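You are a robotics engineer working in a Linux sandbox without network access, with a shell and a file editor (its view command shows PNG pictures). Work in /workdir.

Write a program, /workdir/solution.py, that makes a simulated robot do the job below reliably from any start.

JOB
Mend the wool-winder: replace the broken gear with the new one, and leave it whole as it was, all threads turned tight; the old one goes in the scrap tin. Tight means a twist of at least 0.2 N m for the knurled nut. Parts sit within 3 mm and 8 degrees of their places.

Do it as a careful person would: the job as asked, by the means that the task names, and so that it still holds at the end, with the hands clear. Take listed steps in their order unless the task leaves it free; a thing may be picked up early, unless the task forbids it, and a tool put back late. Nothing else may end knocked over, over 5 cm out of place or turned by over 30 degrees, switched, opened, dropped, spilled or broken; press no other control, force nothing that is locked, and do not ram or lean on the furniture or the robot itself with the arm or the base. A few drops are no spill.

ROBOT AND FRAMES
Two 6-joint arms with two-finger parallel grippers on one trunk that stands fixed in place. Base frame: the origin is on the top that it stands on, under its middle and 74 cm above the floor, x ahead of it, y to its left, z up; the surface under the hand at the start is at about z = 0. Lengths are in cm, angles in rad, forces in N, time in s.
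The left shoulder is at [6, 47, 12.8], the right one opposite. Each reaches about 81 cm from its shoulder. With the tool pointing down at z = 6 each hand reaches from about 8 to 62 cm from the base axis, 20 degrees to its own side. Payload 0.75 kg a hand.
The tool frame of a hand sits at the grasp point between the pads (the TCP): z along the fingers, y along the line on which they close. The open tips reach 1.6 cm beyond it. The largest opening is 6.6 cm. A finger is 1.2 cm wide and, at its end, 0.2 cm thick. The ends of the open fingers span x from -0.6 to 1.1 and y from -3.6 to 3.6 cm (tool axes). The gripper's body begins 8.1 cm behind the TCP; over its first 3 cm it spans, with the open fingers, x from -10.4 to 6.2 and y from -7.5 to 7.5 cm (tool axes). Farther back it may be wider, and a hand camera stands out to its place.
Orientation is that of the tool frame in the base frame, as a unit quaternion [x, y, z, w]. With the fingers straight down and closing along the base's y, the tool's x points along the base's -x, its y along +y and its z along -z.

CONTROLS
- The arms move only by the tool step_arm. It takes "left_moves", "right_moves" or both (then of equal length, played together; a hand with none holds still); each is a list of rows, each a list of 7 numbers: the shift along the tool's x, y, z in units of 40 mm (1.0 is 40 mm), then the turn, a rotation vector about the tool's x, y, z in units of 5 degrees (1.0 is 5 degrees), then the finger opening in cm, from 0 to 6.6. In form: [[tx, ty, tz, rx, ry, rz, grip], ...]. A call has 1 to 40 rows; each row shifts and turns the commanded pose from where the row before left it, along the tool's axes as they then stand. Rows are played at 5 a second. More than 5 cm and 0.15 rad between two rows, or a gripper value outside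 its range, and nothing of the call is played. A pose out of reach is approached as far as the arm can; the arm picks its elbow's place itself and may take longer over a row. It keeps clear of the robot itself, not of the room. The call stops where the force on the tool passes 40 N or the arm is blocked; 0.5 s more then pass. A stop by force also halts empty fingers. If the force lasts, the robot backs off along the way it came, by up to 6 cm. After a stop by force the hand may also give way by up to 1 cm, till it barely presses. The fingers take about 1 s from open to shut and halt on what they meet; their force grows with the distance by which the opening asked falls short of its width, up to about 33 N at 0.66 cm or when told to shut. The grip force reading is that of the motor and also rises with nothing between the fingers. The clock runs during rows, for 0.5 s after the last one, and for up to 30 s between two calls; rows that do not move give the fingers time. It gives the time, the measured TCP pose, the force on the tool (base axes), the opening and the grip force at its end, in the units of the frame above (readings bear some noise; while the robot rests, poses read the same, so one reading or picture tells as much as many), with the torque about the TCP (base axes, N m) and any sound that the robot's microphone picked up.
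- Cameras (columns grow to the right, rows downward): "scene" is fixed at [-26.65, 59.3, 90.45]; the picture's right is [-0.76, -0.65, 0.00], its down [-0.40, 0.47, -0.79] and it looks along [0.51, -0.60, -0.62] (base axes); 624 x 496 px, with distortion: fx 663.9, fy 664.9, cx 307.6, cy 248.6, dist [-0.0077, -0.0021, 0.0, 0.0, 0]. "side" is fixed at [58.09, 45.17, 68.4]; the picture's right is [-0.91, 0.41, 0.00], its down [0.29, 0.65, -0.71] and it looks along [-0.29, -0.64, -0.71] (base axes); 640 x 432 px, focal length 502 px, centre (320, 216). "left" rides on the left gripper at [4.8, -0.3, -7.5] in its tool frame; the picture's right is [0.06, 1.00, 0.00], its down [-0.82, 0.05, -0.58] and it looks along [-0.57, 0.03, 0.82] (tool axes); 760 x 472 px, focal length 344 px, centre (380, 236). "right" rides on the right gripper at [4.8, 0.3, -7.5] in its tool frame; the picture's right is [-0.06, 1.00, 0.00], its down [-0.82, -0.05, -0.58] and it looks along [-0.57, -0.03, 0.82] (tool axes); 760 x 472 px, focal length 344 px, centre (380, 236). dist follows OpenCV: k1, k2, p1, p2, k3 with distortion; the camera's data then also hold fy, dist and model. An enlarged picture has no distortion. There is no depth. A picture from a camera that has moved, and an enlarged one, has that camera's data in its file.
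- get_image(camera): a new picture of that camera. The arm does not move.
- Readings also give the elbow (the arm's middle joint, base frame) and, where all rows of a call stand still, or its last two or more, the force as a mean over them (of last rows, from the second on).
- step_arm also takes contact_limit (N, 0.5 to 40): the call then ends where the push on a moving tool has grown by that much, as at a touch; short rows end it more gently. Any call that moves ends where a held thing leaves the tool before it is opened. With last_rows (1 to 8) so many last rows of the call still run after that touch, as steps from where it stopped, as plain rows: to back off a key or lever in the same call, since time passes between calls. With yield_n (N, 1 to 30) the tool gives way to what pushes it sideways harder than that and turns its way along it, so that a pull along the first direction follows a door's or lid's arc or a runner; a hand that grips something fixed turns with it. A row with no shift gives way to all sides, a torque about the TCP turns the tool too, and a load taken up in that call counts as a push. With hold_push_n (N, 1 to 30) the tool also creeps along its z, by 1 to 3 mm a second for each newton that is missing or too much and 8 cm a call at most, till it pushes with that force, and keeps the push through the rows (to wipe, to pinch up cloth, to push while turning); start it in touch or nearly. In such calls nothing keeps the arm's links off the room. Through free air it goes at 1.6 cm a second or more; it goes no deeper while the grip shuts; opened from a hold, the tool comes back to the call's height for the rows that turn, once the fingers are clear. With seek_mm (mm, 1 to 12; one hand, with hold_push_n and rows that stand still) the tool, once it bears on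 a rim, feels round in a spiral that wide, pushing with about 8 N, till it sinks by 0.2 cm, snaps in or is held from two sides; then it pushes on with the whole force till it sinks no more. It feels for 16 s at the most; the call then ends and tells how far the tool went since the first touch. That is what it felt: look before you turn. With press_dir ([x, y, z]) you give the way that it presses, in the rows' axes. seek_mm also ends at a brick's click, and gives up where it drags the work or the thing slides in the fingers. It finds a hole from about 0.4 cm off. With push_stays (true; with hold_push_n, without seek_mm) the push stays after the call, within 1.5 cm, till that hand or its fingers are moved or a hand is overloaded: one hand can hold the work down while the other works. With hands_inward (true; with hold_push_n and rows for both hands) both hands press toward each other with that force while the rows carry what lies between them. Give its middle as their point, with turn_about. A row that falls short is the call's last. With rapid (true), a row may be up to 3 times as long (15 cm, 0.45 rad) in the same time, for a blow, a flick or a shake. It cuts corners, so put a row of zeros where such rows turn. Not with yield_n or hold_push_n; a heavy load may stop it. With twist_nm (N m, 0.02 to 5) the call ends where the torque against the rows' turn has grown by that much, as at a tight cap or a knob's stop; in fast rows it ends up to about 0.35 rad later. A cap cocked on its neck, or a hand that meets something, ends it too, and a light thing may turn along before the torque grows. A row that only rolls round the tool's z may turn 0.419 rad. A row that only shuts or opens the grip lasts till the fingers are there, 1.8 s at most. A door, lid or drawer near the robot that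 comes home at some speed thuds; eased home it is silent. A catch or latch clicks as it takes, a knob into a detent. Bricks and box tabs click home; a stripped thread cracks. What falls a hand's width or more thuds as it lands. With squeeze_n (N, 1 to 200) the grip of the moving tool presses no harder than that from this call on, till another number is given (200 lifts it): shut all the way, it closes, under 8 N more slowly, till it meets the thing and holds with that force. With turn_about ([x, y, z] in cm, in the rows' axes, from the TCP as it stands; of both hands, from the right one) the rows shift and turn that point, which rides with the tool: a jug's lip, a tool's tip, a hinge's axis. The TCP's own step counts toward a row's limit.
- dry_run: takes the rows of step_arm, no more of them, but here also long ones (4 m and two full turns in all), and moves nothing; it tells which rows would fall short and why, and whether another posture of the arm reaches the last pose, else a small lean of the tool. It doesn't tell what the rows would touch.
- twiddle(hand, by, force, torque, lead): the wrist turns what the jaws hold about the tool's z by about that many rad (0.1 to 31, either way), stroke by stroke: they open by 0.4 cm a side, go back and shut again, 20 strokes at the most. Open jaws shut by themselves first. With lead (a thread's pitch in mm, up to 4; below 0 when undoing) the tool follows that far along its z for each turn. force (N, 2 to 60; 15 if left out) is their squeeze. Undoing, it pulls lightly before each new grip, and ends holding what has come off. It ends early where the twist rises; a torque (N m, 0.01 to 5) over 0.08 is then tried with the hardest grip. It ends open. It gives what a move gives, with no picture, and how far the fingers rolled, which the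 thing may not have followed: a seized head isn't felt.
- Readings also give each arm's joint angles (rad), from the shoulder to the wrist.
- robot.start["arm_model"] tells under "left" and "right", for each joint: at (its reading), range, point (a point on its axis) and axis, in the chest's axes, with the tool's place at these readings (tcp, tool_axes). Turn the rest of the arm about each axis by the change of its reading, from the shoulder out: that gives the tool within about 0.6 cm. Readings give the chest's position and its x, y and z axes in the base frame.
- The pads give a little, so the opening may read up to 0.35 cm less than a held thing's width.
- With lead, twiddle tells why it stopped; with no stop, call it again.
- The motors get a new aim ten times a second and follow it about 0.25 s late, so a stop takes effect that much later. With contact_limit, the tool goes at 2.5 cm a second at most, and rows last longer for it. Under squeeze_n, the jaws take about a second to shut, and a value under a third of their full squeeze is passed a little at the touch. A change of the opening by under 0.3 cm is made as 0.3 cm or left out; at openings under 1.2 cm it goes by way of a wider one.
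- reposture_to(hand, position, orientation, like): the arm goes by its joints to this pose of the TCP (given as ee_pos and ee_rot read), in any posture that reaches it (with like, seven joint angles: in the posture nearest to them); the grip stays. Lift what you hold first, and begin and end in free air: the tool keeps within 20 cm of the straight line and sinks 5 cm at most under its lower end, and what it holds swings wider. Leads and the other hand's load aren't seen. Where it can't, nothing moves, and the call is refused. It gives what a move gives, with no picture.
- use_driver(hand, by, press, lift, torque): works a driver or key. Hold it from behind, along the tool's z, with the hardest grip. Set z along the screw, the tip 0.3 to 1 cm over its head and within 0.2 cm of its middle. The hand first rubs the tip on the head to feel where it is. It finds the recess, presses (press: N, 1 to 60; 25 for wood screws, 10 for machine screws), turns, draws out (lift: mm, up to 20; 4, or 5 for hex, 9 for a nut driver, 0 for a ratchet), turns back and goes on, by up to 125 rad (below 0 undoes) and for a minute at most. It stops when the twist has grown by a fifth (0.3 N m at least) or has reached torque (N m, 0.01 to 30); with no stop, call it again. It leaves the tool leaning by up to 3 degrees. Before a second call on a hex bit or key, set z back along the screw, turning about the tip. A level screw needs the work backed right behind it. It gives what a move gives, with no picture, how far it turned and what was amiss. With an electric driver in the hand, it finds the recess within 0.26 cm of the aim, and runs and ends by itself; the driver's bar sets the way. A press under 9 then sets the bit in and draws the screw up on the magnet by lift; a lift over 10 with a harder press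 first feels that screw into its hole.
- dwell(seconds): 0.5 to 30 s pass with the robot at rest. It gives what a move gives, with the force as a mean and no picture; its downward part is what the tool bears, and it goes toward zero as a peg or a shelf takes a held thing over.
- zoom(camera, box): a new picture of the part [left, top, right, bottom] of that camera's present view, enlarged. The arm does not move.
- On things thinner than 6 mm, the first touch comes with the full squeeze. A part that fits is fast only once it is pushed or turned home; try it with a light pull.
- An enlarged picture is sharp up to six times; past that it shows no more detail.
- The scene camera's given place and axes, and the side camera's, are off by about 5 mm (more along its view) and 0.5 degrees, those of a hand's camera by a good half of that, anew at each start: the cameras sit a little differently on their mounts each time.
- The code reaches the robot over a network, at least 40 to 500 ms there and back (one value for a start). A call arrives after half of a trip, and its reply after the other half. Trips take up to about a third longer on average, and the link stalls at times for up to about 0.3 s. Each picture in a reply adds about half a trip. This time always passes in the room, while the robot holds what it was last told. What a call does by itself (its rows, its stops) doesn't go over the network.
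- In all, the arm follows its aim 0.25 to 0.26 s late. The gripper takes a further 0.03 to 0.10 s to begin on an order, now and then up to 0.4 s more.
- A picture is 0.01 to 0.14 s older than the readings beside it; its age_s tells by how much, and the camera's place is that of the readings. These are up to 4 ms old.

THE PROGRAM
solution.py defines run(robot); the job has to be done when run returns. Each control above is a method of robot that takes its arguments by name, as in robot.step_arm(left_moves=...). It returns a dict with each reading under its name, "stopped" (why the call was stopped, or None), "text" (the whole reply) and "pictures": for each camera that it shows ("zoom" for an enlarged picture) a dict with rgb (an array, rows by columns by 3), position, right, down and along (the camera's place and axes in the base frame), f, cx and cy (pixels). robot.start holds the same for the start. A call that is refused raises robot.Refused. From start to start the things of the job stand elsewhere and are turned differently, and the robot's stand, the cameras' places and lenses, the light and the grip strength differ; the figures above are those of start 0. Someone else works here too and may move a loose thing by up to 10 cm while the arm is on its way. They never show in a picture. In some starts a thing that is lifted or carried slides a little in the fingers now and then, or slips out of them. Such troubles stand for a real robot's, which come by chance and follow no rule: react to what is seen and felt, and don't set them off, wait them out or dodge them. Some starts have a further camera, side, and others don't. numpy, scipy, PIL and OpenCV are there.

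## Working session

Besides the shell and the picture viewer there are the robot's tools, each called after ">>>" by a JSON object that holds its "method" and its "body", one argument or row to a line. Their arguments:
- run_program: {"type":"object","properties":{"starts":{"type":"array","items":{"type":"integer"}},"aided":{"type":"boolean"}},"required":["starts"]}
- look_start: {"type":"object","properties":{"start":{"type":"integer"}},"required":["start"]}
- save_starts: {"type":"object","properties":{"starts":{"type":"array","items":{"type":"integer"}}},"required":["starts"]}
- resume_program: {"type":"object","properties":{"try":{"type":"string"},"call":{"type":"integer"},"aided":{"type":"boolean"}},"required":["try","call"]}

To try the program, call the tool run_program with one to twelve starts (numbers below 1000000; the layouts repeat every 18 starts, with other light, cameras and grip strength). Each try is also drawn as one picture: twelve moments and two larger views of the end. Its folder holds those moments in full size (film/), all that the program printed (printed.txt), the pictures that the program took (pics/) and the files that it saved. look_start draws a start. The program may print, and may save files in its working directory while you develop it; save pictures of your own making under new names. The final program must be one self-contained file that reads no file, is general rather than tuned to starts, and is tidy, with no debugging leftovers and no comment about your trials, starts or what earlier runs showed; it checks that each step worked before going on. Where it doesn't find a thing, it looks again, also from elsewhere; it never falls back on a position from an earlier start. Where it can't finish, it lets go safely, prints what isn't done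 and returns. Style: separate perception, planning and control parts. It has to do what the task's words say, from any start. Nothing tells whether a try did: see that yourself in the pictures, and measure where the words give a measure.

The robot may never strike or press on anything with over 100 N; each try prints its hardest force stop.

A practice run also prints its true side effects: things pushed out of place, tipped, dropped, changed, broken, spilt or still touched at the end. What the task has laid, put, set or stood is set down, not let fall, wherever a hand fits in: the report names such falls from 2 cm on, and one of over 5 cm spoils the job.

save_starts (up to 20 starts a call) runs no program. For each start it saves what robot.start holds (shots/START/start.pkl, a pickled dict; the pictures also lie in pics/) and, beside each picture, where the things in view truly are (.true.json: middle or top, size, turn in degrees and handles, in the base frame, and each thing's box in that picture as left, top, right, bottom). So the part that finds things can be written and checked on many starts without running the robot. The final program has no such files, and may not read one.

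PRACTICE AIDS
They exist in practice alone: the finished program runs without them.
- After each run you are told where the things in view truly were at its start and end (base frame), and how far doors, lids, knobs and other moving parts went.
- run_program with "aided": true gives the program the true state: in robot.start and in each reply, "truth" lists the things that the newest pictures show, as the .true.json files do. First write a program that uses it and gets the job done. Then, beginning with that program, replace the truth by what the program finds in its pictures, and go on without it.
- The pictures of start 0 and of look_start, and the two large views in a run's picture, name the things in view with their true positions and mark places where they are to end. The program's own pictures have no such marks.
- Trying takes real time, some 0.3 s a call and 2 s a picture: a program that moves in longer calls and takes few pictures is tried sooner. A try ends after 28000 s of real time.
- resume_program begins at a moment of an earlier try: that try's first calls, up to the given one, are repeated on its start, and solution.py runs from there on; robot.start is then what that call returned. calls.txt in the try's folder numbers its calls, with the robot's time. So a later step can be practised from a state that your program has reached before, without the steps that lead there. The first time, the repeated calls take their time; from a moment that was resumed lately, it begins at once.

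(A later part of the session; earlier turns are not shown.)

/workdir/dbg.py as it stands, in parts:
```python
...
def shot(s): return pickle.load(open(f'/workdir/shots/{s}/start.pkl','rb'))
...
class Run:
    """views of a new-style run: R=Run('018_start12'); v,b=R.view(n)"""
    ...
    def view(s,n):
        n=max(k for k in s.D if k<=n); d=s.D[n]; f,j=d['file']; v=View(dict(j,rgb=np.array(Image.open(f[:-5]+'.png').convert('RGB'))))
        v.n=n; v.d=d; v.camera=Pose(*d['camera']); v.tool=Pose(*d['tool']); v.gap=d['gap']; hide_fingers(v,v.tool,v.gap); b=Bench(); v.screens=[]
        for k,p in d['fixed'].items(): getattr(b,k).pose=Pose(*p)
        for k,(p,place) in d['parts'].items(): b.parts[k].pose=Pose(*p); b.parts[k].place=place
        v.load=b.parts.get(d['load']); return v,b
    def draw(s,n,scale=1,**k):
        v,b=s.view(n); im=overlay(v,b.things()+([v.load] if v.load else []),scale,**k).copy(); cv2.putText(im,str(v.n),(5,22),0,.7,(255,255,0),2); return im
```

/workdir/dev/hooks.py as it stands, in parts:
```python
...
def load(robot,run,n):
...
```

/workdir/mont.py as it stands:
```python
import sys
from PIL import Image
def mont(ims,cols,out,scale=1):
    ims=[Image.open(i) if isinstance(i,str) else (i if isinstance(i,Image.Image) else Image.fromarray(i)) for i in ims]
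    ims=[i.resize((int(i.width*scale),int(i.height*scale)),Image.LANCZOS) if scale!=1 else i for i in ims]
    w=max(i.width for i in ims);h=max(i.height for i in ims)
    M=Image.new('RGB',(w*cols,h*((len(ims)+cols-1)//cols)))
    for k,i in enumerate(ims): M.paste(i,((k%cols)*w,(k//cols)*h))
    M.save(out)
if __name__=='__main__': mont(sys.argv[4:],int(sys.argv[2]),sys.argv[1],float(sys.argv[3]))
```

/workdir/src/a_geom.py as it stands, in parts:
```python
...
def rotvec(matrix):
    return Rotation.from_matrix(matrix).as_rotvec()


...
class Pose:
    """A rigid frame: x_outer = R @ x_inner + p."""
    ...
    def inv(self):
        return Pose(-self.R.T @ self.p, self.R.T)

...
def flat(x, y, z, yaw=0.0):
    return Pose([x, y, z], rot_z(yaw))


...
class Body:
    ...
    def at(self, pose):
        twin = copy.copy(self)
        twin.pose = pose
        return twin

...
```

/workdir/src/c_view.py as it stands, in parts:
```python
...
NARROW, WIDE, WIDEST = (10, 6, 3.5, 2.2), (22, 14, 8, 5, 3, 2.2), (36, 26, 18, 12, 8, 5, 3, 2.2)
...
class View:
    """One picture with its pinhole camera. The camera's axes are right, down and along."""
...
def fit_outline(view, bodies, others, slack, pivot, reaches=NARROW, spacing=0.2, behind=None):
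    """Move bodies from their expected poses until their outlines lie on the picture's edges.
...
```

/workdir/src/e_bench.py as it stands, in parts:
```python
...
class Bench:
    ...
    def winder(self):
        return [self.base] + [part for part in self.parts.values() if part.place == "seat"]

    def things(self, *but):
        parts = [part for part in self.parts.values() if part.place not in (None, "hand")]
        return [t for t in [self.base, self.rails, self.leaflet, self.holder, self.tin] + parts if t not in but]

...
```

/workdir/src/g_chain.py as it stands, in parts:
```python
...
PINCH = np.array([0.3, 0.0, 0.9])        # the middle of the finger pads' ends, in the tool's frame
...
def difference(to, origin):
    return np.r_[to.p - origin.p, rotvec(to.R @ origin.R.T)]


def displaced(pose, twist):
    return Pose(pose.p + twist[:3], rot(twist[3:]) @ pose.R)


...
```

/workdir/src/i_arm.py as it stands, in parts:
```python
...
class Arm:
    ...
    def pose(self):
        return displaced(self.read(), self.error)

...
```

```bash
cd /workdir && sed -n '/checkpoint (.new gear/,$p' runs/020_start3/log.txt | cut -c1-260 | head -150
```

```text
#487 == checkpoint ('new gear', 'seat') time 601.9 cpu 4
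#487 STEP ('bridge', 'seat')
#487  take bridge from board left pitch 0 -> seat [26.16 19.    4.2 ]
#488    travel l [31.93 -0.38  5.31] top 9.5 miss [-0.16  0.03  0.69] t 606.6
#489    locate bridge True [0.81/237] [31.3  -0.58  0.73] est-true [ 0.25 -0.5  -0.16] true_in_W [19.79  4.01  1.3 ] yaw 85/85 tilt 1/0
#490    settle 1 [0.1  0.1  0.26] 0.4deg
#491    locate bridge True [0.86/256] [31.44 -0.52  0.68] est-true [ 0.2  -0.34 -0.21] true_in_W [19.79  4.01  1.3 ] yaw 85/85 tilt 3/0
#497    settle 6 [-0.03  0.03 -0.14] 0.3deg
#498    locate bridge True [1.00/295] [31.41 -0.55  0.83] est-true [ 0.23 -0.37 -0.06] true_in_W [19.79  4.01  1.3 ] yaw 85/85 tilt 3/0
#500    slide l -1.30 True 2 moved [-0.06 -0.05 -1.39] push 0 F [ 4.8 -9.9  8.3] gap 4.91
#501    grip 0.0 3.16 32.4 [-5.1 10.   1.4]
#505       push l 5.5 [ 0.04 -0.18  0.32] [ 5.5 -8.5 -3.6]
#506       push l 4.308230428286288 [ 0.02 -0.16  0.23] [-2.   5.9 -6.1]
#506    slide l 1.62 True 5 moved [ 0.01 -0.24  1.6 ] push 4 F [-2.   5.9 -6.1] gap 3.16
#507    load [1.00/275] hold [0.21 0.   1.66] d [-0.09  0.    0.05] gap 3.16
#507  put bridge seat
#508    travel l [26.18 18.8  11.71] top 11.7 miss [ 0.03 -0.22 -0.17] t 627.1
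#509    load [0.99/274] hold [0.21 0.   1.67] d [-0.09  0.    0.06] gap 3.16
#509    fix l [0.90/96] [0.65 0.81 0.02] [-0.26  3.77  9.08] est-true [ 0.05  0.47 -0.  ] true_in_W [ 0.12  0.19 10.3 ] yaw -0/0 tilt 1/3  
#511    settle 2 [-0.03 -0.    0.09] 0.6deg
#512    load [1.00/277] hold [0.22 0.   1.66] d [-0.08  0.    0.05] gap 3.16
#512    fix l [0.88/86] [0.57 0.82 0.08] [-0.19  3.82  9.06] est-true [-0.    0.35 -0.01] true_in_W [ 0.07 -0.41  8.8 ] yaw 0/0 tilt 0/2  
#513    load [1.00/277] hold [0.22 0.   1.66] d [-0.08  0.    0.05] gap 3.16
#513    fix l [0.87/85] [0.57 0.81 0.08] [-0.18  3.81  9.06] est-true [0.   0.35 0.08] true_in_W [ 0.07 -0.41  8.7 ] yaw 0/0 tilt 0/2  
#515    settle 2 [-0.04  0.02  0.11] 0.3deg
#516    load [1.00/278] hold [0.22 0.   1.65] d [-0.07  0.    0.05] gap 3.16
#516    fix l [0.77/81 0.80/84] [0.51 0.8  0.06] [-0.16  3.84  9.05] est-true [0.06 0.3  0.05] true_in_W [ 0.08 -0.31  7.2 ] yaw 0/0 tilt 0/2  
#519    slide l -0.62 False 3 moved [ 0.05 -0.06 -0.14] push 4 F [-2.   1.2 10.9] gap 3.16
#520    load [1.00/278] hold [0.22 0.   1.65] d [-0.07  0.    0.04] gap 3.16
#520    fix l [0.78/84 0.77/83] [0.51 0.78 0.07] [-0.13  3.85  9.06] est-true [0.04 0.34 0.01] true_in_W [ 0.17 -0.32  7.1 ] yaw 0/0 tilt 0/2  
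#521    slide l 0.47 True 1 moved [-0.02  0.    0.47] push 0 F [ 4.5 -5.7 -3. ] gap 3.16
#522    load [1.00/277] hold [0.22 0.   1.65] d [-0.07  0.    0.04] gap 3.16
#522    fix l [0.86/83] [0.5  0.78 0.06] [-0.14  3.84  9.1 ] est-true [-0.    0.32  0.05] true_in_W [ 0.17 -0.32  7.5 ] yaw 0/0 tilt 1/2  
#525    settle 3 [0.03 0.   0.06] 0.2deg
#526    load [0.99/276] hold [0.22 0.   1.65] d [-0.07  0.    0.04] gap 3.16
#526    fix l [0.81/83 0.81/83] [0.53 0.78 0.06] [-0.16  3.82  9.08] est-true [0.01 0.3  0.02] true_in_W [ 0.08 -0.31  7.3 ] yaw -0/-1 tilt 0/2  
#530    slide l -0.70 False 4 moved [ 0.15 -0.03 -0.29] push 4 F [ 1.4 -1.9  9.7] gap 3.16
#531    load [1.00/277] hold [0.21 0.   1.64] d [-0.09  0.    0.03] gap 3.16
#531    fix l [0.79/84 0.79/84] [0.51 0.77 0.05] [-0.14  3.83  9.08] est-true [0.06 0.34 0.04] true_in_W [ 0.08 -0.21  7.  ] yaw -0/-1 tilt 1/3  
#532    slide l 0.53 True 1 moved [-0.04  0.08  0.45] push 0 F [ 3.9 -6.  -5. ] gap 3.16
#533    load [1.00/278] hold [0.21 0.   1.64] d [-0.08  0.    0.03] gap 3.16
#533    fix l [0.86/84] [0.54 0.76 0.03] [-0.18  3.81  9.13] est-true [ 0.07  0.33 -0.02] true_in_W [-0.02 -0.2   7.5 ] yaw -0/-1 tilt 2/3  
#538    settle 5 [-0.05  0.02 -0.04] 0.7deg
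#539    load [1.00/278] hold [0.21 0.   1.64] d [-0.08  0.    0.03] gap 3.16
#539    fix l [0.86/85] [0.54 0.75 0.03] [-0.19  3.81  9.1 ] est-true [0.13 0.37 0.02] true_in_W [-0.02 -0.2   7.4 ] yaw -0/-1 tilt 1/2  
#541    slide l -0.80 True 2 moved [-0.06  0.11 -0.74] push 0 F [ 2.5 -3.8  3.1] gap 3.16
#542    load [0.99/273] hold [0.21 0.   1.63] d [-0.09  0.    0.02] gap 3.16
#542    fix l [0.75/83 0.76/86] [0.53 0.77 0.08] [-0.13  3.81  9.08] est-true [0.11 0.29 0.01] true_in_W [-0.12 -0.19  6.7 ] yaw -0/-1 tilt 0/2  
#546    slide l -2.91 False 4 moved [ 0.02 -0.02 -0.19] push 4 F [-1.   1.4 11.7] gap 3.16
#547    load [0.98/273] hold [0.21 0.   1.63] d [-0.09  0.    0.02] gap 3.16
#547    fix l [0.73/85 0.76/90] [0.5  0.76 0.07] [-0.15  3.81  9.08] est-true [0.02 0.29 0.04] true_in_W [-0.02 -0.2   6.5 ] yaw -0/-1 tilt 0/2  
#548    wiggle (0.3, 0.02) [-0.01 -0.    0.  ] [ 0.2  1.  13. ]
#550       push l -6.4 [-0.   -0.   -0.01] [-2.3  1.2 12.5]
#550    slide l -2.72 False 2 moved [-0.   -0.   -0.01] push 6 F [-2.3  1.2 12.5] gap 3.16
#551    load [0.98/272] hold [0.21 0.   1.63] d [-0.09  0.    0.02] gap 3.16
#551    fix l [0.76/90 0.76/93] [0.53 0.8  0.15] [-0.    3.8   8.92] est-true [-0.01  0.33  0.12] true_in_W [-0.02 -0.2   6.5 ] yaw -0/-1 tilt 0/3  
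#552    wiggle (0.5, 0.02) [ 0.   -0.02 -0.01] [-1.2  1.  13.8]
#553       push l -6.4 [0. 0. 0.] [ 1.4 -2.1 15.9]
#554       push l -8.0 [0. 0. 0.] [-2.6  4.5 13.8]
#554    slide l -2.78 False 2 moved [0. 0. 0.] push 8 F [-2.6  4.5 13.8] gap 3.16
#555    load [0.98/272] hold [0.21 0.   1.62] d [-0.09  0.    0.01] gap 3.16
#555    fix l [0.77/91 0.77/91] [0.55 0.83 0.15] [0.05 3.79 8.89] est-true [0.01 0.33 0.12] true_in_W [-0.02 -0.2   6.5 ] yaw -0/-1 tilt 0/3  
#556    wiggle (0.7, 0.02) [-0.04 -0.05 -0.78] [  6.7 -10.    7.1]
#557       push l -8.0 [ 0.01  0.01 -0.04] [ 0.4 -2.2 16.5]
#558       push l -9.6 [0. 0. 0.] [-0.2 -1.6 19.4]
#558    slide l -2.01 False 2 moved [ 0.01  0.01 -0.04] push 10 F [-0.2 -1.6 19.4] gap 3.16
#559    load [0.47/129 0.95/226] hold [0.15 0.   1.54] d [-0.14  0.   -0.06] gap 3.16
#559    fix l [0.69/87 0.74/93] [0.45 0.98 0.18] [-0.13  3.23  8.79] est-true [-0.18  0.26  0.09] true_in_W [ 0.08 -0.21  5.8 ] yaw -1/-1 tilt 5/6  
#563    slide l 1.68 True 4 moved [-0.08  0.05  1.65] push 0 F [-1.2 -0.3 -7.5] gap 3.16
#564    load [0.45/125 1.00/238] hold [0.15 0.01 1.55] d [-0.14  0.01 -0.06] gap 3.16
#564    fix l [0.88/84] [0.5  0.98 0.14] [-0.14  3.2   8.78] est-true [-0.15  0.33  0.11] true_in_W [-0.02 -0.3   7.4 ] yaw -1/-1 tilt 5/6  
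#567    settle 3 [-0.   -0.02  0.05] 0.4deg
#568    load [0.46/126 0.99/237] hold [0.16 0.01 1.55] d [-0.14  0.01 -0.06] gap 3.16
#568    fix l [0.78/83 0.75/80] [0.61 0.93 0.13] [-0.34  3.13  8.9 ] est-true [-0.12  0.43  0.05] true_in_W [ 0.17 -0.41  7.3 ] yaw 0/0 tilt 0/3  
#570    settle 2 [0.02 0.04 0.03] 0.4deg
#571    load [0.47/129 0.99/236] hold [0.16 0.01 1.54] d [-0.14  0.01 -0.06] gap 3.16
#571    fix l [0.74/78 0.74/78] [0.58 0.94 0.12] [-0.29  3.13  8.93] est-true [-0.13  0.4   0.05] true_in_W [ 0.16 -0.51  7.3 ] yaw -0/0 tilt 1/3  
#575    slide l -0.72 False 4 moved [ 0.12 -0.08 -0.26] push 4 F [-3.5  4.9 11.5] gap 3.16
#576    load [0.42/114 0.98/228] hold [0.15 0.01 1.54] d [-0.15  0.01 -0.07] gap 3.16
#576    fix l [0.71/77 0.70/76] [0.58 0.95 0.13] [-0.34  3.11  8.93] est-true [-0.05  0.39  0.11] true_in_W [ 0.17 -0.41  7.  ] yaw 0/0 tilt 1/3  
#577    slide l 0.48 True 1 moved [-0.05  0.03  0.44] push 0 F [ 1.3 -4.4 -6.3] gap 3.16
#578    load [0.40/111 0.98/228] hold [0.15 0.   1.54] d [-0.15  0.   -0.07] gap 3.16
#578    fix l [0.80/78 0.82/83] [0.61 0.94 0.13] [-0.38  3.09  8.93] est-true [-0.09  0.38  0.02] true_in_W [ 0.17 -0.41  7.5 ] yaw 0/0 tilt 1/3  
#584    settle 6 [ 0.02 -0.04 -0.02] 0.9deg
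#585    load [0.40/110 0.99/229] hold [0.15 0.   1.54] d [-0.14  0.   -0.07] gap 3.16
#585    fix l [0.79/77 0.81/82] [0.59 0.94 0.13] [-0.39  3.1   8.95] est-true [-0.05  0.4   0.02] true_in_W [ 0.17 -0.41  7.4 ] yaw 0/0 tilt 1/3  
#589    slide l -0.78 False 4 moved [ 0.18 -0.11 -0.3 ] push 4 F [-4.3  6.6  8.4] gap 3.16
#590    load [0.39/108 0.98/232] hold [0.15 0.   1.54] d [-0.14  0.   -0.07] gap 3.16
#590    fix l [0.71/79 0.77/89] [0.59 0.95 0.11] [-0.5   3.02  8.94] est-true [-0.66  0.39  0.09] true_in_W [ 0.38 -0.23  7.  ] yaw 0/0 tilt 1/3 base [26.21 18.57] -85.2 
#593    slide l 0.49 True 3 moved [-0.02 -0.02  0.6 ] push 2 F [ 3.1 -7.1 -4. ] gap 3.16
#594    load [0.46/127 0.98/231] hold [0.15 0.   1.54] d [-0.14  0.   -0.07] gap 3.16
#594    fix l [0.84/86 0.85/87] [0.61 0.94 0.11] [-0.53  3.01  8.94] est-true [-0.61  0.43  0.07] true_in_W [ 0.37 -0.33  7.6 ] yaw 0/0 tilt 1/4  
#596    settle 2 [0.02 0.04 0.01] 0.2deg
#597    load [0.46/126 0.99/232] hold [0.16 0.   1.54] d [-0.14  0.   -0.07] gap 3.16
#597    fix l [0.79/81 0.79/81] [0.61 0.97 0.12] [-0.49  2.99  8.94] est-true [-0.61  0.41  0.09] true_in_W [ 0.57 -0.35  7.3 ] yaw -0/0 tilt 0/3  
#601    slide l -0.76 False 4 moved [ 0.11 -0.09 -0.17] push 4 F [-1.4  3.1 10.5] gap 3.16
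#602    load [0.49/135 0.98/230] hold [0.15 0.   1.54] d [-0.14  0.   -0.07] gap 3.16
#602    fix l [0.74/81 0.73/80] [0.61 0.97 0.13] [-0.49  2.99  8.91] est-true [-0.63  0.39  0.1 ] true_in_W [ 0.68 -0.26  7.1 ] yaw -0/0 tilt 0/3  
#603    slide l 0.35 True 1 moved [ 0.   -0.01  0.27] push 0 F [ 2.4 -6.1 -5.3] gap 3.16
#604    load [0.38/103 0.99/231] hold [0.16 0.   1.54] d [-0.14  0.   -0.07] gap 3.16
#604    fix l [0.83/81 0.83/81] [0.61 0.96 0.11] [-0.53  2.99  8.91] est-true [-0.59  0.36  0.08] true_in_W [ 0.68 -0.26  7.4 ] yaw -0/0 tilt 0/3  
#606    settle 2 [0.   0.01 0.11] 0.3deg
#607    load [0.37/101 0.98/229] hold [0.15 0.01 1.54] d [-0.14  0.01 -0.07] gap 3.16
#607    fix l [0.72/76 0.72/72] [0.61 0.98 0.12] [-0.46  2.97  8.92] est-true [-0.64  0.36  0.1 ] true_in_W [ 0.76 -0.46  7.2 ] yaw -0/0 tilt 0/3  
#610    slide l -0.65 False 3 moved [ 0.04 -0.03 -0.07] push 4 F [-2.3  4.6 10.1] gap 3.16
#611    load [0.37/101 0.98/230] hold [0.15 0.01 1.54] d [-0.14  0.01 -0.07] gap 3.16
#611    fix l [0.73/78 0.67/69] [0.6  0.98 0.17] [-0.43  2.98  8.94] est-true [-0.49  0.38  0.04] true_in_W [ 0.66 -0.46  7.2 ] yaw 0/-0 tilt 0/3  
#612    slide l 0.32 True 1 moved [-0.07  0.03  0.33] push 0 F [ 3.1 -7.2 -4.2] gap 3.16
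#613    load [0.37/102 0.98/230] hold [0.15 0.   1.54] d [-0.14  0.   -0.07] gap 3.16
#613    fix l [0.80/77 0.80/78] [0.63 0.98 0.1 ] [-0.42  2.96  8.91] est-true [-0.52  0.43  0.05] true_in_W [ 0.65 -0.56  7.5 ] yaw -0/-0 tilt 0/3  
#615    settle 2 [ 0.01 -0.03  0.06] 0.3deg
#616    load [0.37/101 0.98/230] hold [0.16 0.   1.54] d [-0.14  0.   -0.07] gap 3.16
#616    fix l [0.78/83 0.77/82] [0.59 0.96 0.11] [-0.43  2.96  8.93] est-true [-0.55  0.4   0.04] true_in_W [ 0.48 -0.24  7.3 ] yaw -0/-0 tilt 0/3  
#620    slide l -0.70 False 4 moved [ 0.03 -0.03 -0.19] push 4 F [-1.1  0.8 13.8] gap 3.16
#621    load [0.40/111 0.97/222] hold [0.15 0.   1.53] d [-0.14  0.   -0.08] gap 3.16
#621    fix l [0.74/83 0.73/83] [0.58 0.96 0.13] [-0.45  2.96  8.9 ] est-true [-0.5   0.33  0.07] true_in_W [ 0.49 -0.14  7.1 ] yaw -0/-0 tilt 1/3  
#622    slide l 0.41 True 1 moved [-0.06  0.03  0.35] push 0 F [ 1.4 -3.3 -4.5] gap 3.16
#623    load [0.40/110 0.98/224] hold [0.15 0.   1.53] d [-0.14  0.   -0.08] gap 3.16
#623    fix l [0.84/84 0.83/83] [0.61 0.98 0.11] [-0.44  2.93  8.91] est-true [-0.55  0.39  0.01] true_in_W [ 0.48 -0.24  7.5 ] yaw -0/-0 tilt 1/3  
#624    settle 1 [ 0.02 -0.02 -0.01] 0.5deg
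#625    load [0.41/114 0.98/223] hold [0.16 0.   1.53] d [-0.14  0.   -0.08] gap 3.16
#625    fix l [0.79/77 0.78/76] [0.6  0.97 0.17] [-0.37  2.93  8.96] est-true [-0.48  0.43  0.1 ] true_in_W [ 0.54 -0.65  7.3 ] yaw -0/-0 tilt 0/3  
#629    slide l -0.82 False 4 moved [ 0.1  -0.04 -0.23] push 4 F [-1.5  3.9 12.6] gap 3.16
#630    load [0.40/110 0.98/221] hold [0.15 0.   1.53] d [-0.15  0.   -0.08] gap 3.16
#630    fix l [0.71/76 0.68/70] [0.6  0.96 0.14] [-0.32  2.95  8.99] est-true [-0.52  0.42  0.08] true_in_W [ 0.65 -0.56  7.1 ] yaw -0/-0 tilt 0/3  
#631    slide l 0.38 True 1 moved [ 0.   -0.01  0.3 ] push 0 F [ 3.  -5.4 -4.5] gap 3.16
#632    load [0.38/106 0.98/221] hold [0.15 0.   1.53] d [-0.14  0.   -0.08] gap 3.16
#632    fix l [0.78/76 0.78/76] [0.61 0.93 0.11] [-0.32  2.95  8.98] est-true [-0.51  0.41  0.07] true_in_W [ 0.65 -0.56  7.4 ] yaw -0/-0 tilt 1/3  
#633    settle 1 [-0.02 -0.03  0.03] 0.5deg
#634    load [0.39/107 0.98/221] hold [0.15 0.   1.53] d [-0.14  0.   -0.08] gap 3.16
#634    fix l [0.78/83 0.79/82] [0.62 0.93 0.13] [-0.35  2.94  8.94] est-true [-0.48  0.36  0.06] true_in_W [ 0.69 -0.16  7.3 ] yaw 0/-0 tilt 0/3  
#637    slide l -0.74 False 3 moved [ 0.06 -0.01 -0.1 ] push 4 F [-2.   5.1 10.8] gap 3.16
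#638    load [0.39/107 0.97/219] hold [0.15 0.   1.53] d [-0.15  0.   -0.08] gap 3.16
#638    fix l [0.76/87 0.79/89] [0.6  0.93 0.14] [-0.37  2.94  8.92] est-true [-0.44  0.41  0.06] true_in_W [ 0.69 -0.16  7.2 ] yaw 0/-0 tilt 0/3  
#639    slide l 0.31 True 1 moved [-0.03 -0.02  0.28] push 0 F [ 4.  -6.6 -4.1] gap 3.16
#640    load [0.38/105 0.98/222] hold [0.15 0.   1.53] d [-0.14  0.   -0.08] gap 3.16
#640    fix l [0.82/84 0.86/89] [0.63 1.02 0.18] [-0.32  2.86  8.75] est-true [-0.63  0.41  0.11] true_in_W [ 0.79 -0.17  7.5 ] yaw 0/-0 tilt 0/3  
#643    settle 3 [0.   0.02 0.07] 0.2deg
#644    load [0.41/112 0.97/219] hold [0.15 0.   1.52] d [-0.14  0.   -0.08] gap 3.16
#644    fix l [0.76/81 0.77/79] [0.62 1.04 0.21] [-0.31  2.85  8.83] est-true [-0.59  0.38  0.15] true_in_W [ 0.46 -0.44  7.2 ] yaw 0/-0 tilt 0/3  
#647    slide l -0.72 False 3 moved [ 0.05 -0.09 -0.1 ] push 4 F [ 0.6 -0.8 12.3] gap 3.16
#648    load [0.42/115 0.97/218] hold [0.15 0.   1.52] d [-0.14  0.   -0.08] gap 3.16
#648    fix l [0.81/87 0.77/85] [0.61 1.01 0.21] [-0.31  2.85  8.75] est-true [-0.58  0.42  0.16] true_in_W [ 0.56 -0.45  7.1 ] yaw 0/-0 tilt 0/3  
#649    slide l 0.33 True 1 moved [ 0.01 -0.05  0.31] push 0 F [ 3.9 -5.1 -4.3] gap 3.16
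#650    load [0.40/109 0.98/217] hold [0.15 0.   1.52] d [-0.14  0.   -0.08] gap 3.16
#650    fix l [0.86/86] [0.61 1.02 0.22] [-0.29  2.84  8.77] est-true [-0.55  0.41  0.17] true_in_W [ 0.56 -0.45  7.4 ] yaw -0/-0 tilt 1/3  
#656    settle 6 [-0.07 -0.09  0.03] 0.8deg
#657    load [0.39/108 0.96/215] hold [0.15 0.   1.52] d [-0.14  0.   -0.08] gap 3.16
#657    fix l [0.83/86 0.82/88] [0.6  1.01 0.24] [-0.29  2.85  8.76] est-true [-0.57  0.44  0.16] true_in_W [ 0.76 -0.47  7.2 ] yaw 0/-0 tilt 1/4  
#663    settle 6 [-0.04 -0.07  0.01] 0.9deg
```

```bash
cd /workdir && python3 -c "
from dbg import *
R=Run('020_start3'); print(list(R.D))
ks=[k for k in R.D if k>=487][:6]
mont([R.draw(k) for k in ks],2,'v/a.png',1)
"
```

```text
[403, 405, 418, 420, 422, 440, 442, 445, 451, 453, 456, 458, 459, 463, 470, 473, 483, 487, 489, 491, 498, 507, 509, 512, 513, 516, 520, 522, 526, 531, 533, 539, 542, 547, 551, 555, 559, 564, 568, 571, 576, 578, 585, 590, 594, 597, 602, 604, 607, 611, 613, 616, 621, 623, 625, 630, 632, 634, 638, 640, 644, 648, 650, 657, 664, 668, 675, 677, 678, 696, 700, 701, 708, 715, 722, 729, 736, 741, 743, 746, 751, 753, 757, 762, 764, 767, 772, 774, 776, 782, 787, 789, 794, 798, 801, 805, 809, 811, 818, 823, 826, 830, 834, 836, 843, 847, 849, 856, 861, 863, 869, 873]
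```

View /workdir/v/a.png

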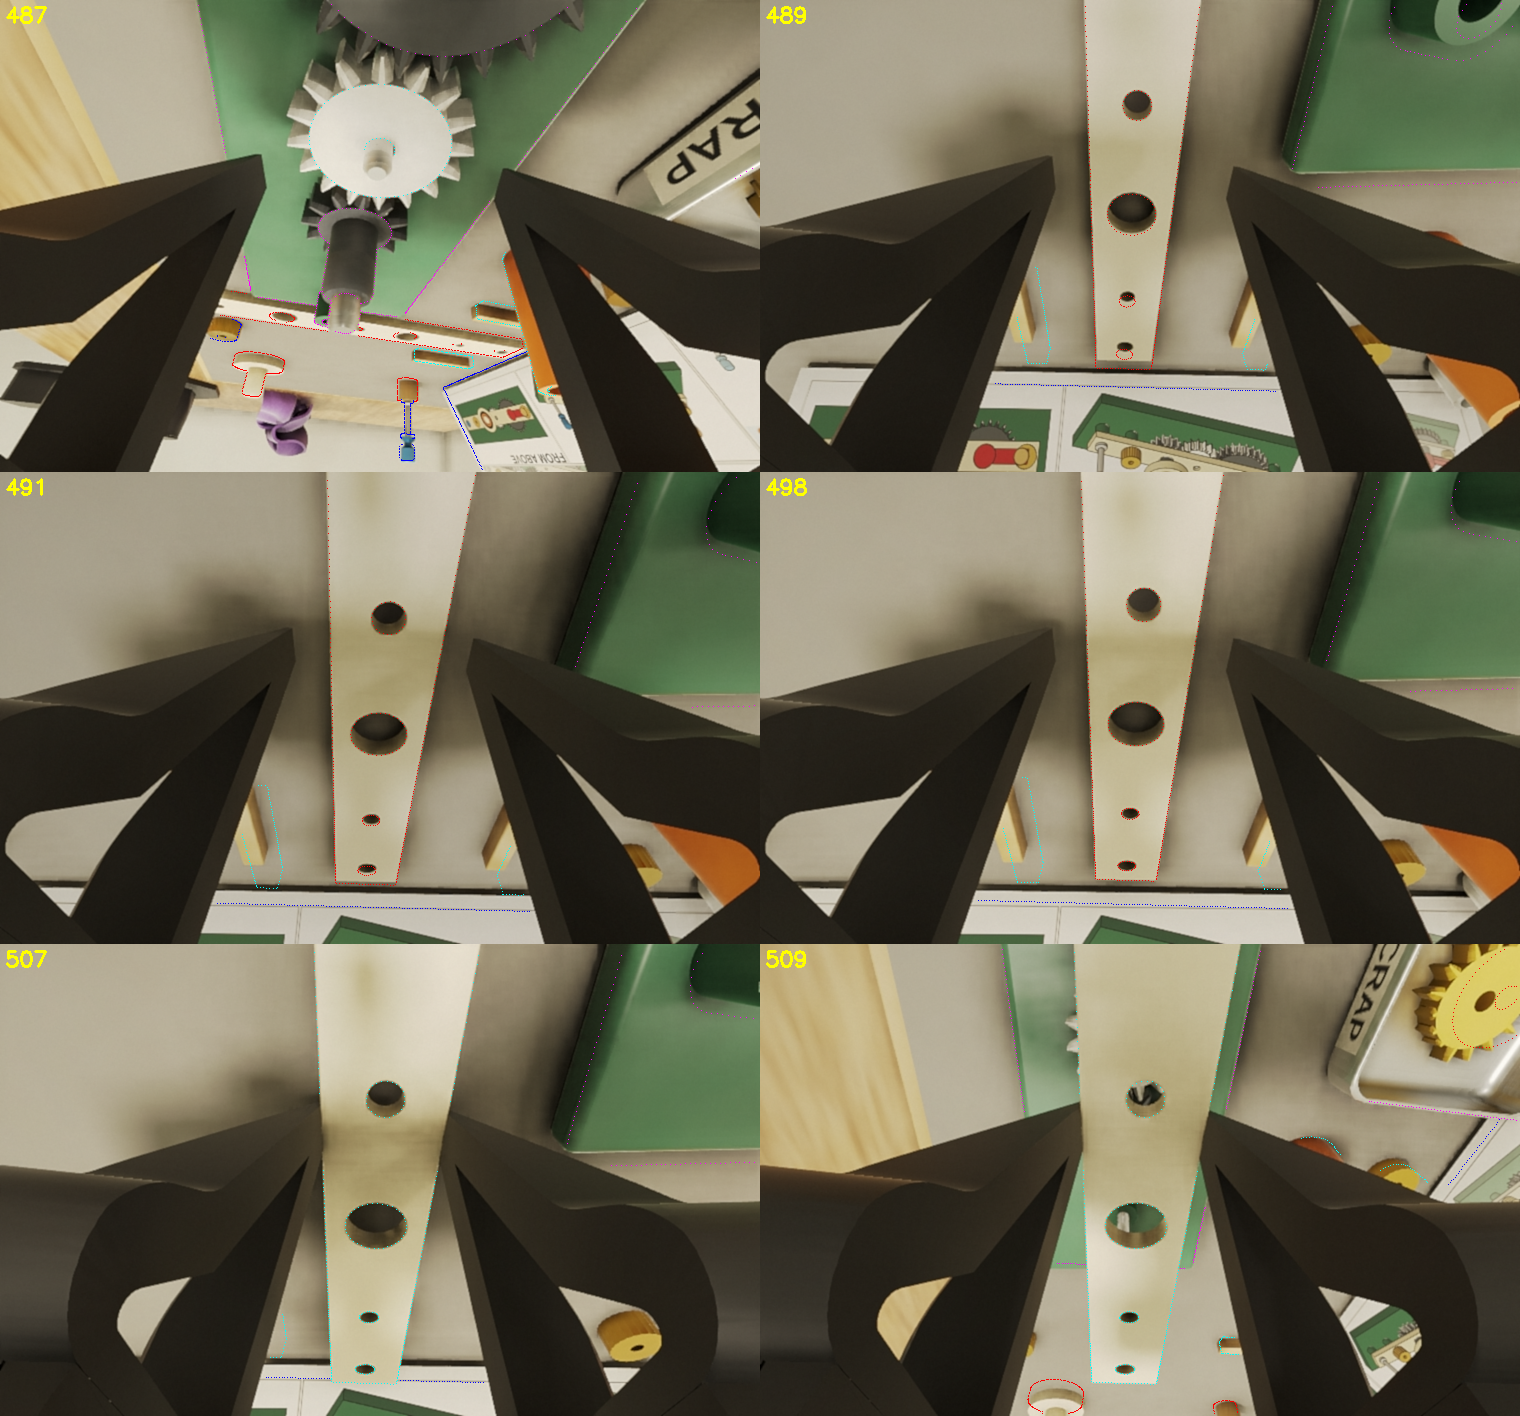

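```bash
cd /workdir && (grep -E "fix l|STEP" runs/019_start3/log.txt; grep -E "fix l|STEP" runs/020_start3/log.txt | head -24) | cut -c1-110 | awk 'NR%2==1 || /STEP/' | head -70
```

```text
#7    fix l [0.93/685] [ 0.16  0.86 -0.01] [0.24 1.25 8.61]  
#12 STEP ('cone', 'board')
#15    fix l [0.99/597] [0.15 0.95 0.04] [0.39 1.1  8.86]  
#23    fix l [0.99/572] [0.14 0.86 0.01] [0.33 1.23 8.73]  
#47 STEP ('guide', 'holder')
#92 STEP ('turntable', 'board')
#116    fix l [0.92/590] [0.09 0.51 0.04] [0.73 5.08 7.39]  
#119    fix l [0.88/467] [0.06 0.56 0.04] [0.65 5.09 7.45]  
#147 STEP ('crank', 'board')
#150    fix l [0.87/387] [ 0.12  0.74 -0.08] [0.19 3.43 8.29]  
#196 STEP ("crank's nut", 'board')
#201    fix l [0.94/334] [ 0.02  0.81 -0.02] [0.37 1.39 8.75]  
#214    fix l [0.85/291] [ 0.02  0.79 -0.01] [0.5  1.46 9.02]  
#226    fix l [0.88/307] [ 0.03  0.81 -0.03] [0.52 1.5  9.12]  
#237    fix l [0.84/286] [-0.    0.82 -0.02] [0.45 1.42 8.98]  
#247    fix l [0.96/905] [0.01 0.74 0.06] [0.15 1.3  8.8 ]  
#259    fix l [0.96/439] [-0.    0.81 -0.01] [0.37 1.37 8.71]  
#269    fix l [0.96/959] [0.03 0.75 0.06] [0.29 1.31 8.93]  
#278    fix l [0.94/636] [-0.03  0.79  0.02] [0.26 1.25 8.81]  
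#292 STEP ("guide's nut", 'board')
#294    fix l [0.97/368] [0.27 1.   0.11] [0.71 0.96 9.02]  
#301    fix l [0.97/339] [0.13 0.97 0.04] [0.7  1.25 8.81]  
#314    fix l [0.93/288] [0.15 0.92 0.03] [0.97 1.56 9.13]  
#327    fix l [0.91/282] [0.21 0.92 0.03] [1.1  1.57 9.18]  
#340    fix l [0.94/291] [0.21 0.91 0.01] [1.14 1.62 9.38]  
#352    fix l [0.97/302] [0.21 0.85 0.04] [0.41 1.31 9.06]  
#360    fix l [0.90/226] [0.22 0.84 0.04] [0.27 1.54 8.88]  
#376 STEP ('bridge', 'board')
#378    fix l [0.95/488] [0.16 0.79 0.04] [0.34 1.38 8.93]  
#401 STEP ('broken gear', 'tin')
#405    fix l [0.90/412] [0.11 0.82 0.05] [0.43 1.43 9.  ]  
    step=job.steps[0]; log('STEP',step); job.do_next_step(); save(job,str(step)); count-=1
#401 STEP ('broken gear', 'tin')
#403    fix l [0.90/435] [0.15 0.8  0.04] [0.41 1.36 8.93]  base [26.15 19.1 ] -85.3 
#440 STEP ('new gear', 'seat')
#456    fix l [0.76/129 0.90/162] [-0.2   0.84  0.03] [-0.35  2.69  8.3 ] est-true [-0.27 -0.16  0.13] true_in
#459    fix l [0.99/170] [-0.11  0.85  0.02] [-0.41  2.94  8.3 ] est-true [-0.27 -0.17  0.12] true_in_W [-0.78
#470    fix l [0.82/211 0.91/231] [0.04 0.69 0.  ] [-0.08  4.05  8.11] est-true [-0.07  0.01  0.1 ] true_in_W 
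#483    fix l [0.84/234 0.85/235] [0.07 0.7  0.01] [-0.12  4.14  8.09] est-true [-0.1   0.04  0.07] true_in_W 
#487 STEP ('bridge', 'seat')
#512    fix l [0.88/86] [0.57 0.82 0.08] [-0.19  3.82  9.06] est-true [-0.    0.35 -0.01] true_in_W [ 0.07 -0.
#516    fix l [0.77/81 0.80/84] [0.51 0.8  0.06] [-0.16  3.84  9.05] est-true [0.06 0.3  0.05] true_in_W [ 0.0
#522    fix l [0.86/83] [0.5  0.78 0.06] [-0.14  3.84  9.1 ] est-true [-0.    0.32  0.05] true_in_W [ 0.17 -0.
#531    fix l [0.79/84 0.79/84] [0.51 0.77 0.05] [-0.14  3.83  9.08] est-true [0.06 0.34 0.04] true_in_W [ 0.0
#539    fix l [0.86/85] [0.54 0.75 0.03] [-0.19  3.81  9.1 ] est-true [0.13 0.37 0.02] true_in_W [-0.02 -0.2  
```

```bash
cd /workdir && python3 -c "
from dbg import *
R=Run('020_start3')
mont([R.draw(k,2,box=[250,0,520,400]) for k in (512,516,542,559)],4,'v/a.png',1)
"
```

```text
(no output)
```

View /workdir/v/a.png

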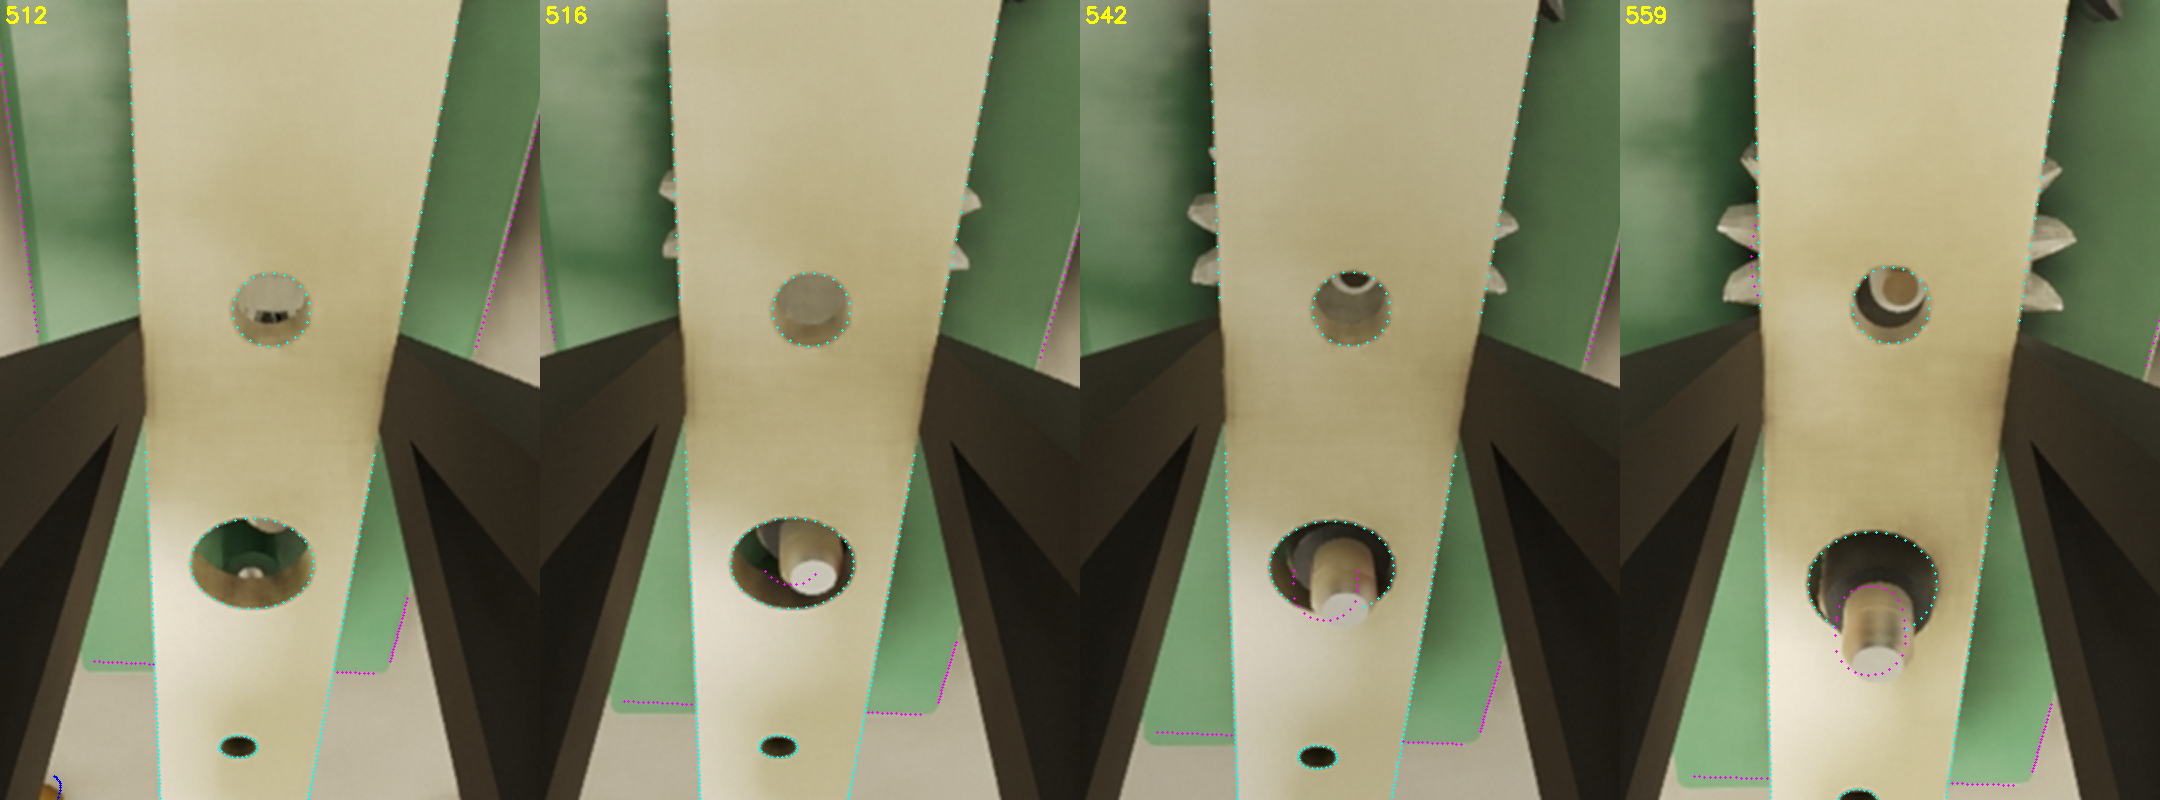

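```bash
cd /workdir && cat > t5.py <<'E'
from dbg import *
R=Run('020_start3')
def tw(d):
    T={t['name']:t for t in d['truth'] if 'centre' in t}
    return T
def trial(n,err,slack,reaches=WIDE):
    v,b=R.view(n); d=v.d; mount=Pose(*d['mount'])
    f,j=d['file']; cam=View(dict(j,rgb=np.zeros((8,8,3)))).camera
    S=shot(3); nominal=Pose(S['left_ee_pos'],Rotation.from_quat(S['left_ee_rot']).as_matrix()).inv()@View(S['pictures']['left']).camera
    read=cam@nominal.inv(); hold=v.tool.inv()@v.load.pose
    v.tool=displaced(read,err); v.camera=v.tool@mount; load=v.load.at(v.tool@hold)
    w=b.winder(); fit=fit_outline(v,w,b.things(*w)+[load],slack,v.tool(PINCH),reaches)
    tool=fit.motion.inv()@v.tool; e=difference(tool,read); P=b.base.pose.inv()@tool@hold
    T=tw(d); W=flat(*T['winder base']['centre'][:2],0,np.radians(T['winder base']['yaw']))
    v.tool=tool; v.camera=tool@mount; v.load.pose=tool@hold
    print(n,'%.2f/%d'%(fit.share,fit.count),e[:3],np.degrees(e[3:]),'est',P([0,0,.4]),np.degrees(rotvec(P.R)),'true',W.inv()(T['bridge plate']['centre']),T['bridge plate']['tilt'],T['bridge plate']['yaw']-T['winder base']['yaw'])
    return v,b
if __name__=='__main__':
  e0=np.r_[0.16,0.79,0.04,np.radians([0.34,1.38,8.93])]
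  for s in (0.003,0.03):
    for n in (509,512,516,526,542,559): trial(n,e0,(.4,.4,.4,s,s,.02))
E
python3 t5.py
```

```text
509 1.00/109 [0.19 0.85 0.03] [0.32 1.38 9.29] est [ 0.07  0.26 10.31] [2.36 1.78 0.17] true [ 0.12  0.19 10.3 ] 3 0.0
512 0.98/96 [0.16 0.76 0.04] [0.31 1.36 9.22] est [ 0.08 -0.42  8.75] [2.46 0.07 0.35] true [ 0.06 -0.41  8.8 ] 2 0.0
516 0.98/105 [0.15 0.86 0.03] [0.28 1.38 9.23] est [ 0.03 -0.31  7.22] [2.08 0.23 0.34] true [ 0.07 -0.31  7.2 ] 2 0.0
526 0.98/102 [0.17 0.85 0.02] [0.28 1.38 9.25] est [-0.03 -0.3   7.28] [2.1  0.31 0.06] true [ 0.07 -0.31  7.3 ] 2 -1.0
542 0.96/110 [0.19 0.83 0.06] [0.34 1.37 9.27] est [-0.1  -0.18  6.69] [2.21 0.1  0.01] true [-0.12 -0.19  6.7 ] 2 -1.0
559 0.79/103 [0.26 0.89 0.08] [0.34 1.36 9.02] est [-0.03 -0.11  5.8 ] [ 1.97 -4.98 -0.43] true [ 0.08 -0.21  5.8 ] 6 -1.0
509 1.00/110 [0.09 0.9  0.03] [0.08 0.91 9.21] est [ 0.02  0.18 10.31] [2.83 1.54 0.11] true [ 0.12  0.19 10.3 ] 3 0.0
512 0.99/97 [0.12 0.87 0.03] [0.03 1.17 9.12] est [-0.03 -0.44  8.75] [ 2.65 -0.22  0.26] true [ 0.06 -0.41  8.8 ] 2 0.0
516 0.97/102 [0.11 0.91 0.02] [0.01 1.12 9.11] est [-0.02 -0.34  7.21] [ 2.34 -0.05  0.23] true [ 0.07 -0.31  7.2 ] 2 0.0
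526 0.98/101 [0.1  0.91 0.02] [-0.01  0.95  9.12] est [-0.08 -0.35  7.27] [ 2.52  0.01 -0.06] true [ 0.07 -0.31  7.3 ] 2 -1.0
542 0.95/109 [0.18 0.83 0.05] [0.28 1.26 9.24] est [-0.1  -0.19  6.69] [ 2.32  0.04 -0.02] true [-0.12 -0.19  6.7 ] 2 -1.0
559 0.83/108 [0.29 1.07 0.15] [0.35 1.94 9.01] est [-0.2  -0.08  5.87] [ 1.38 -4.98 -0.41] true [ 0.08 -0.21  5.8 ] 6 -1.0
```

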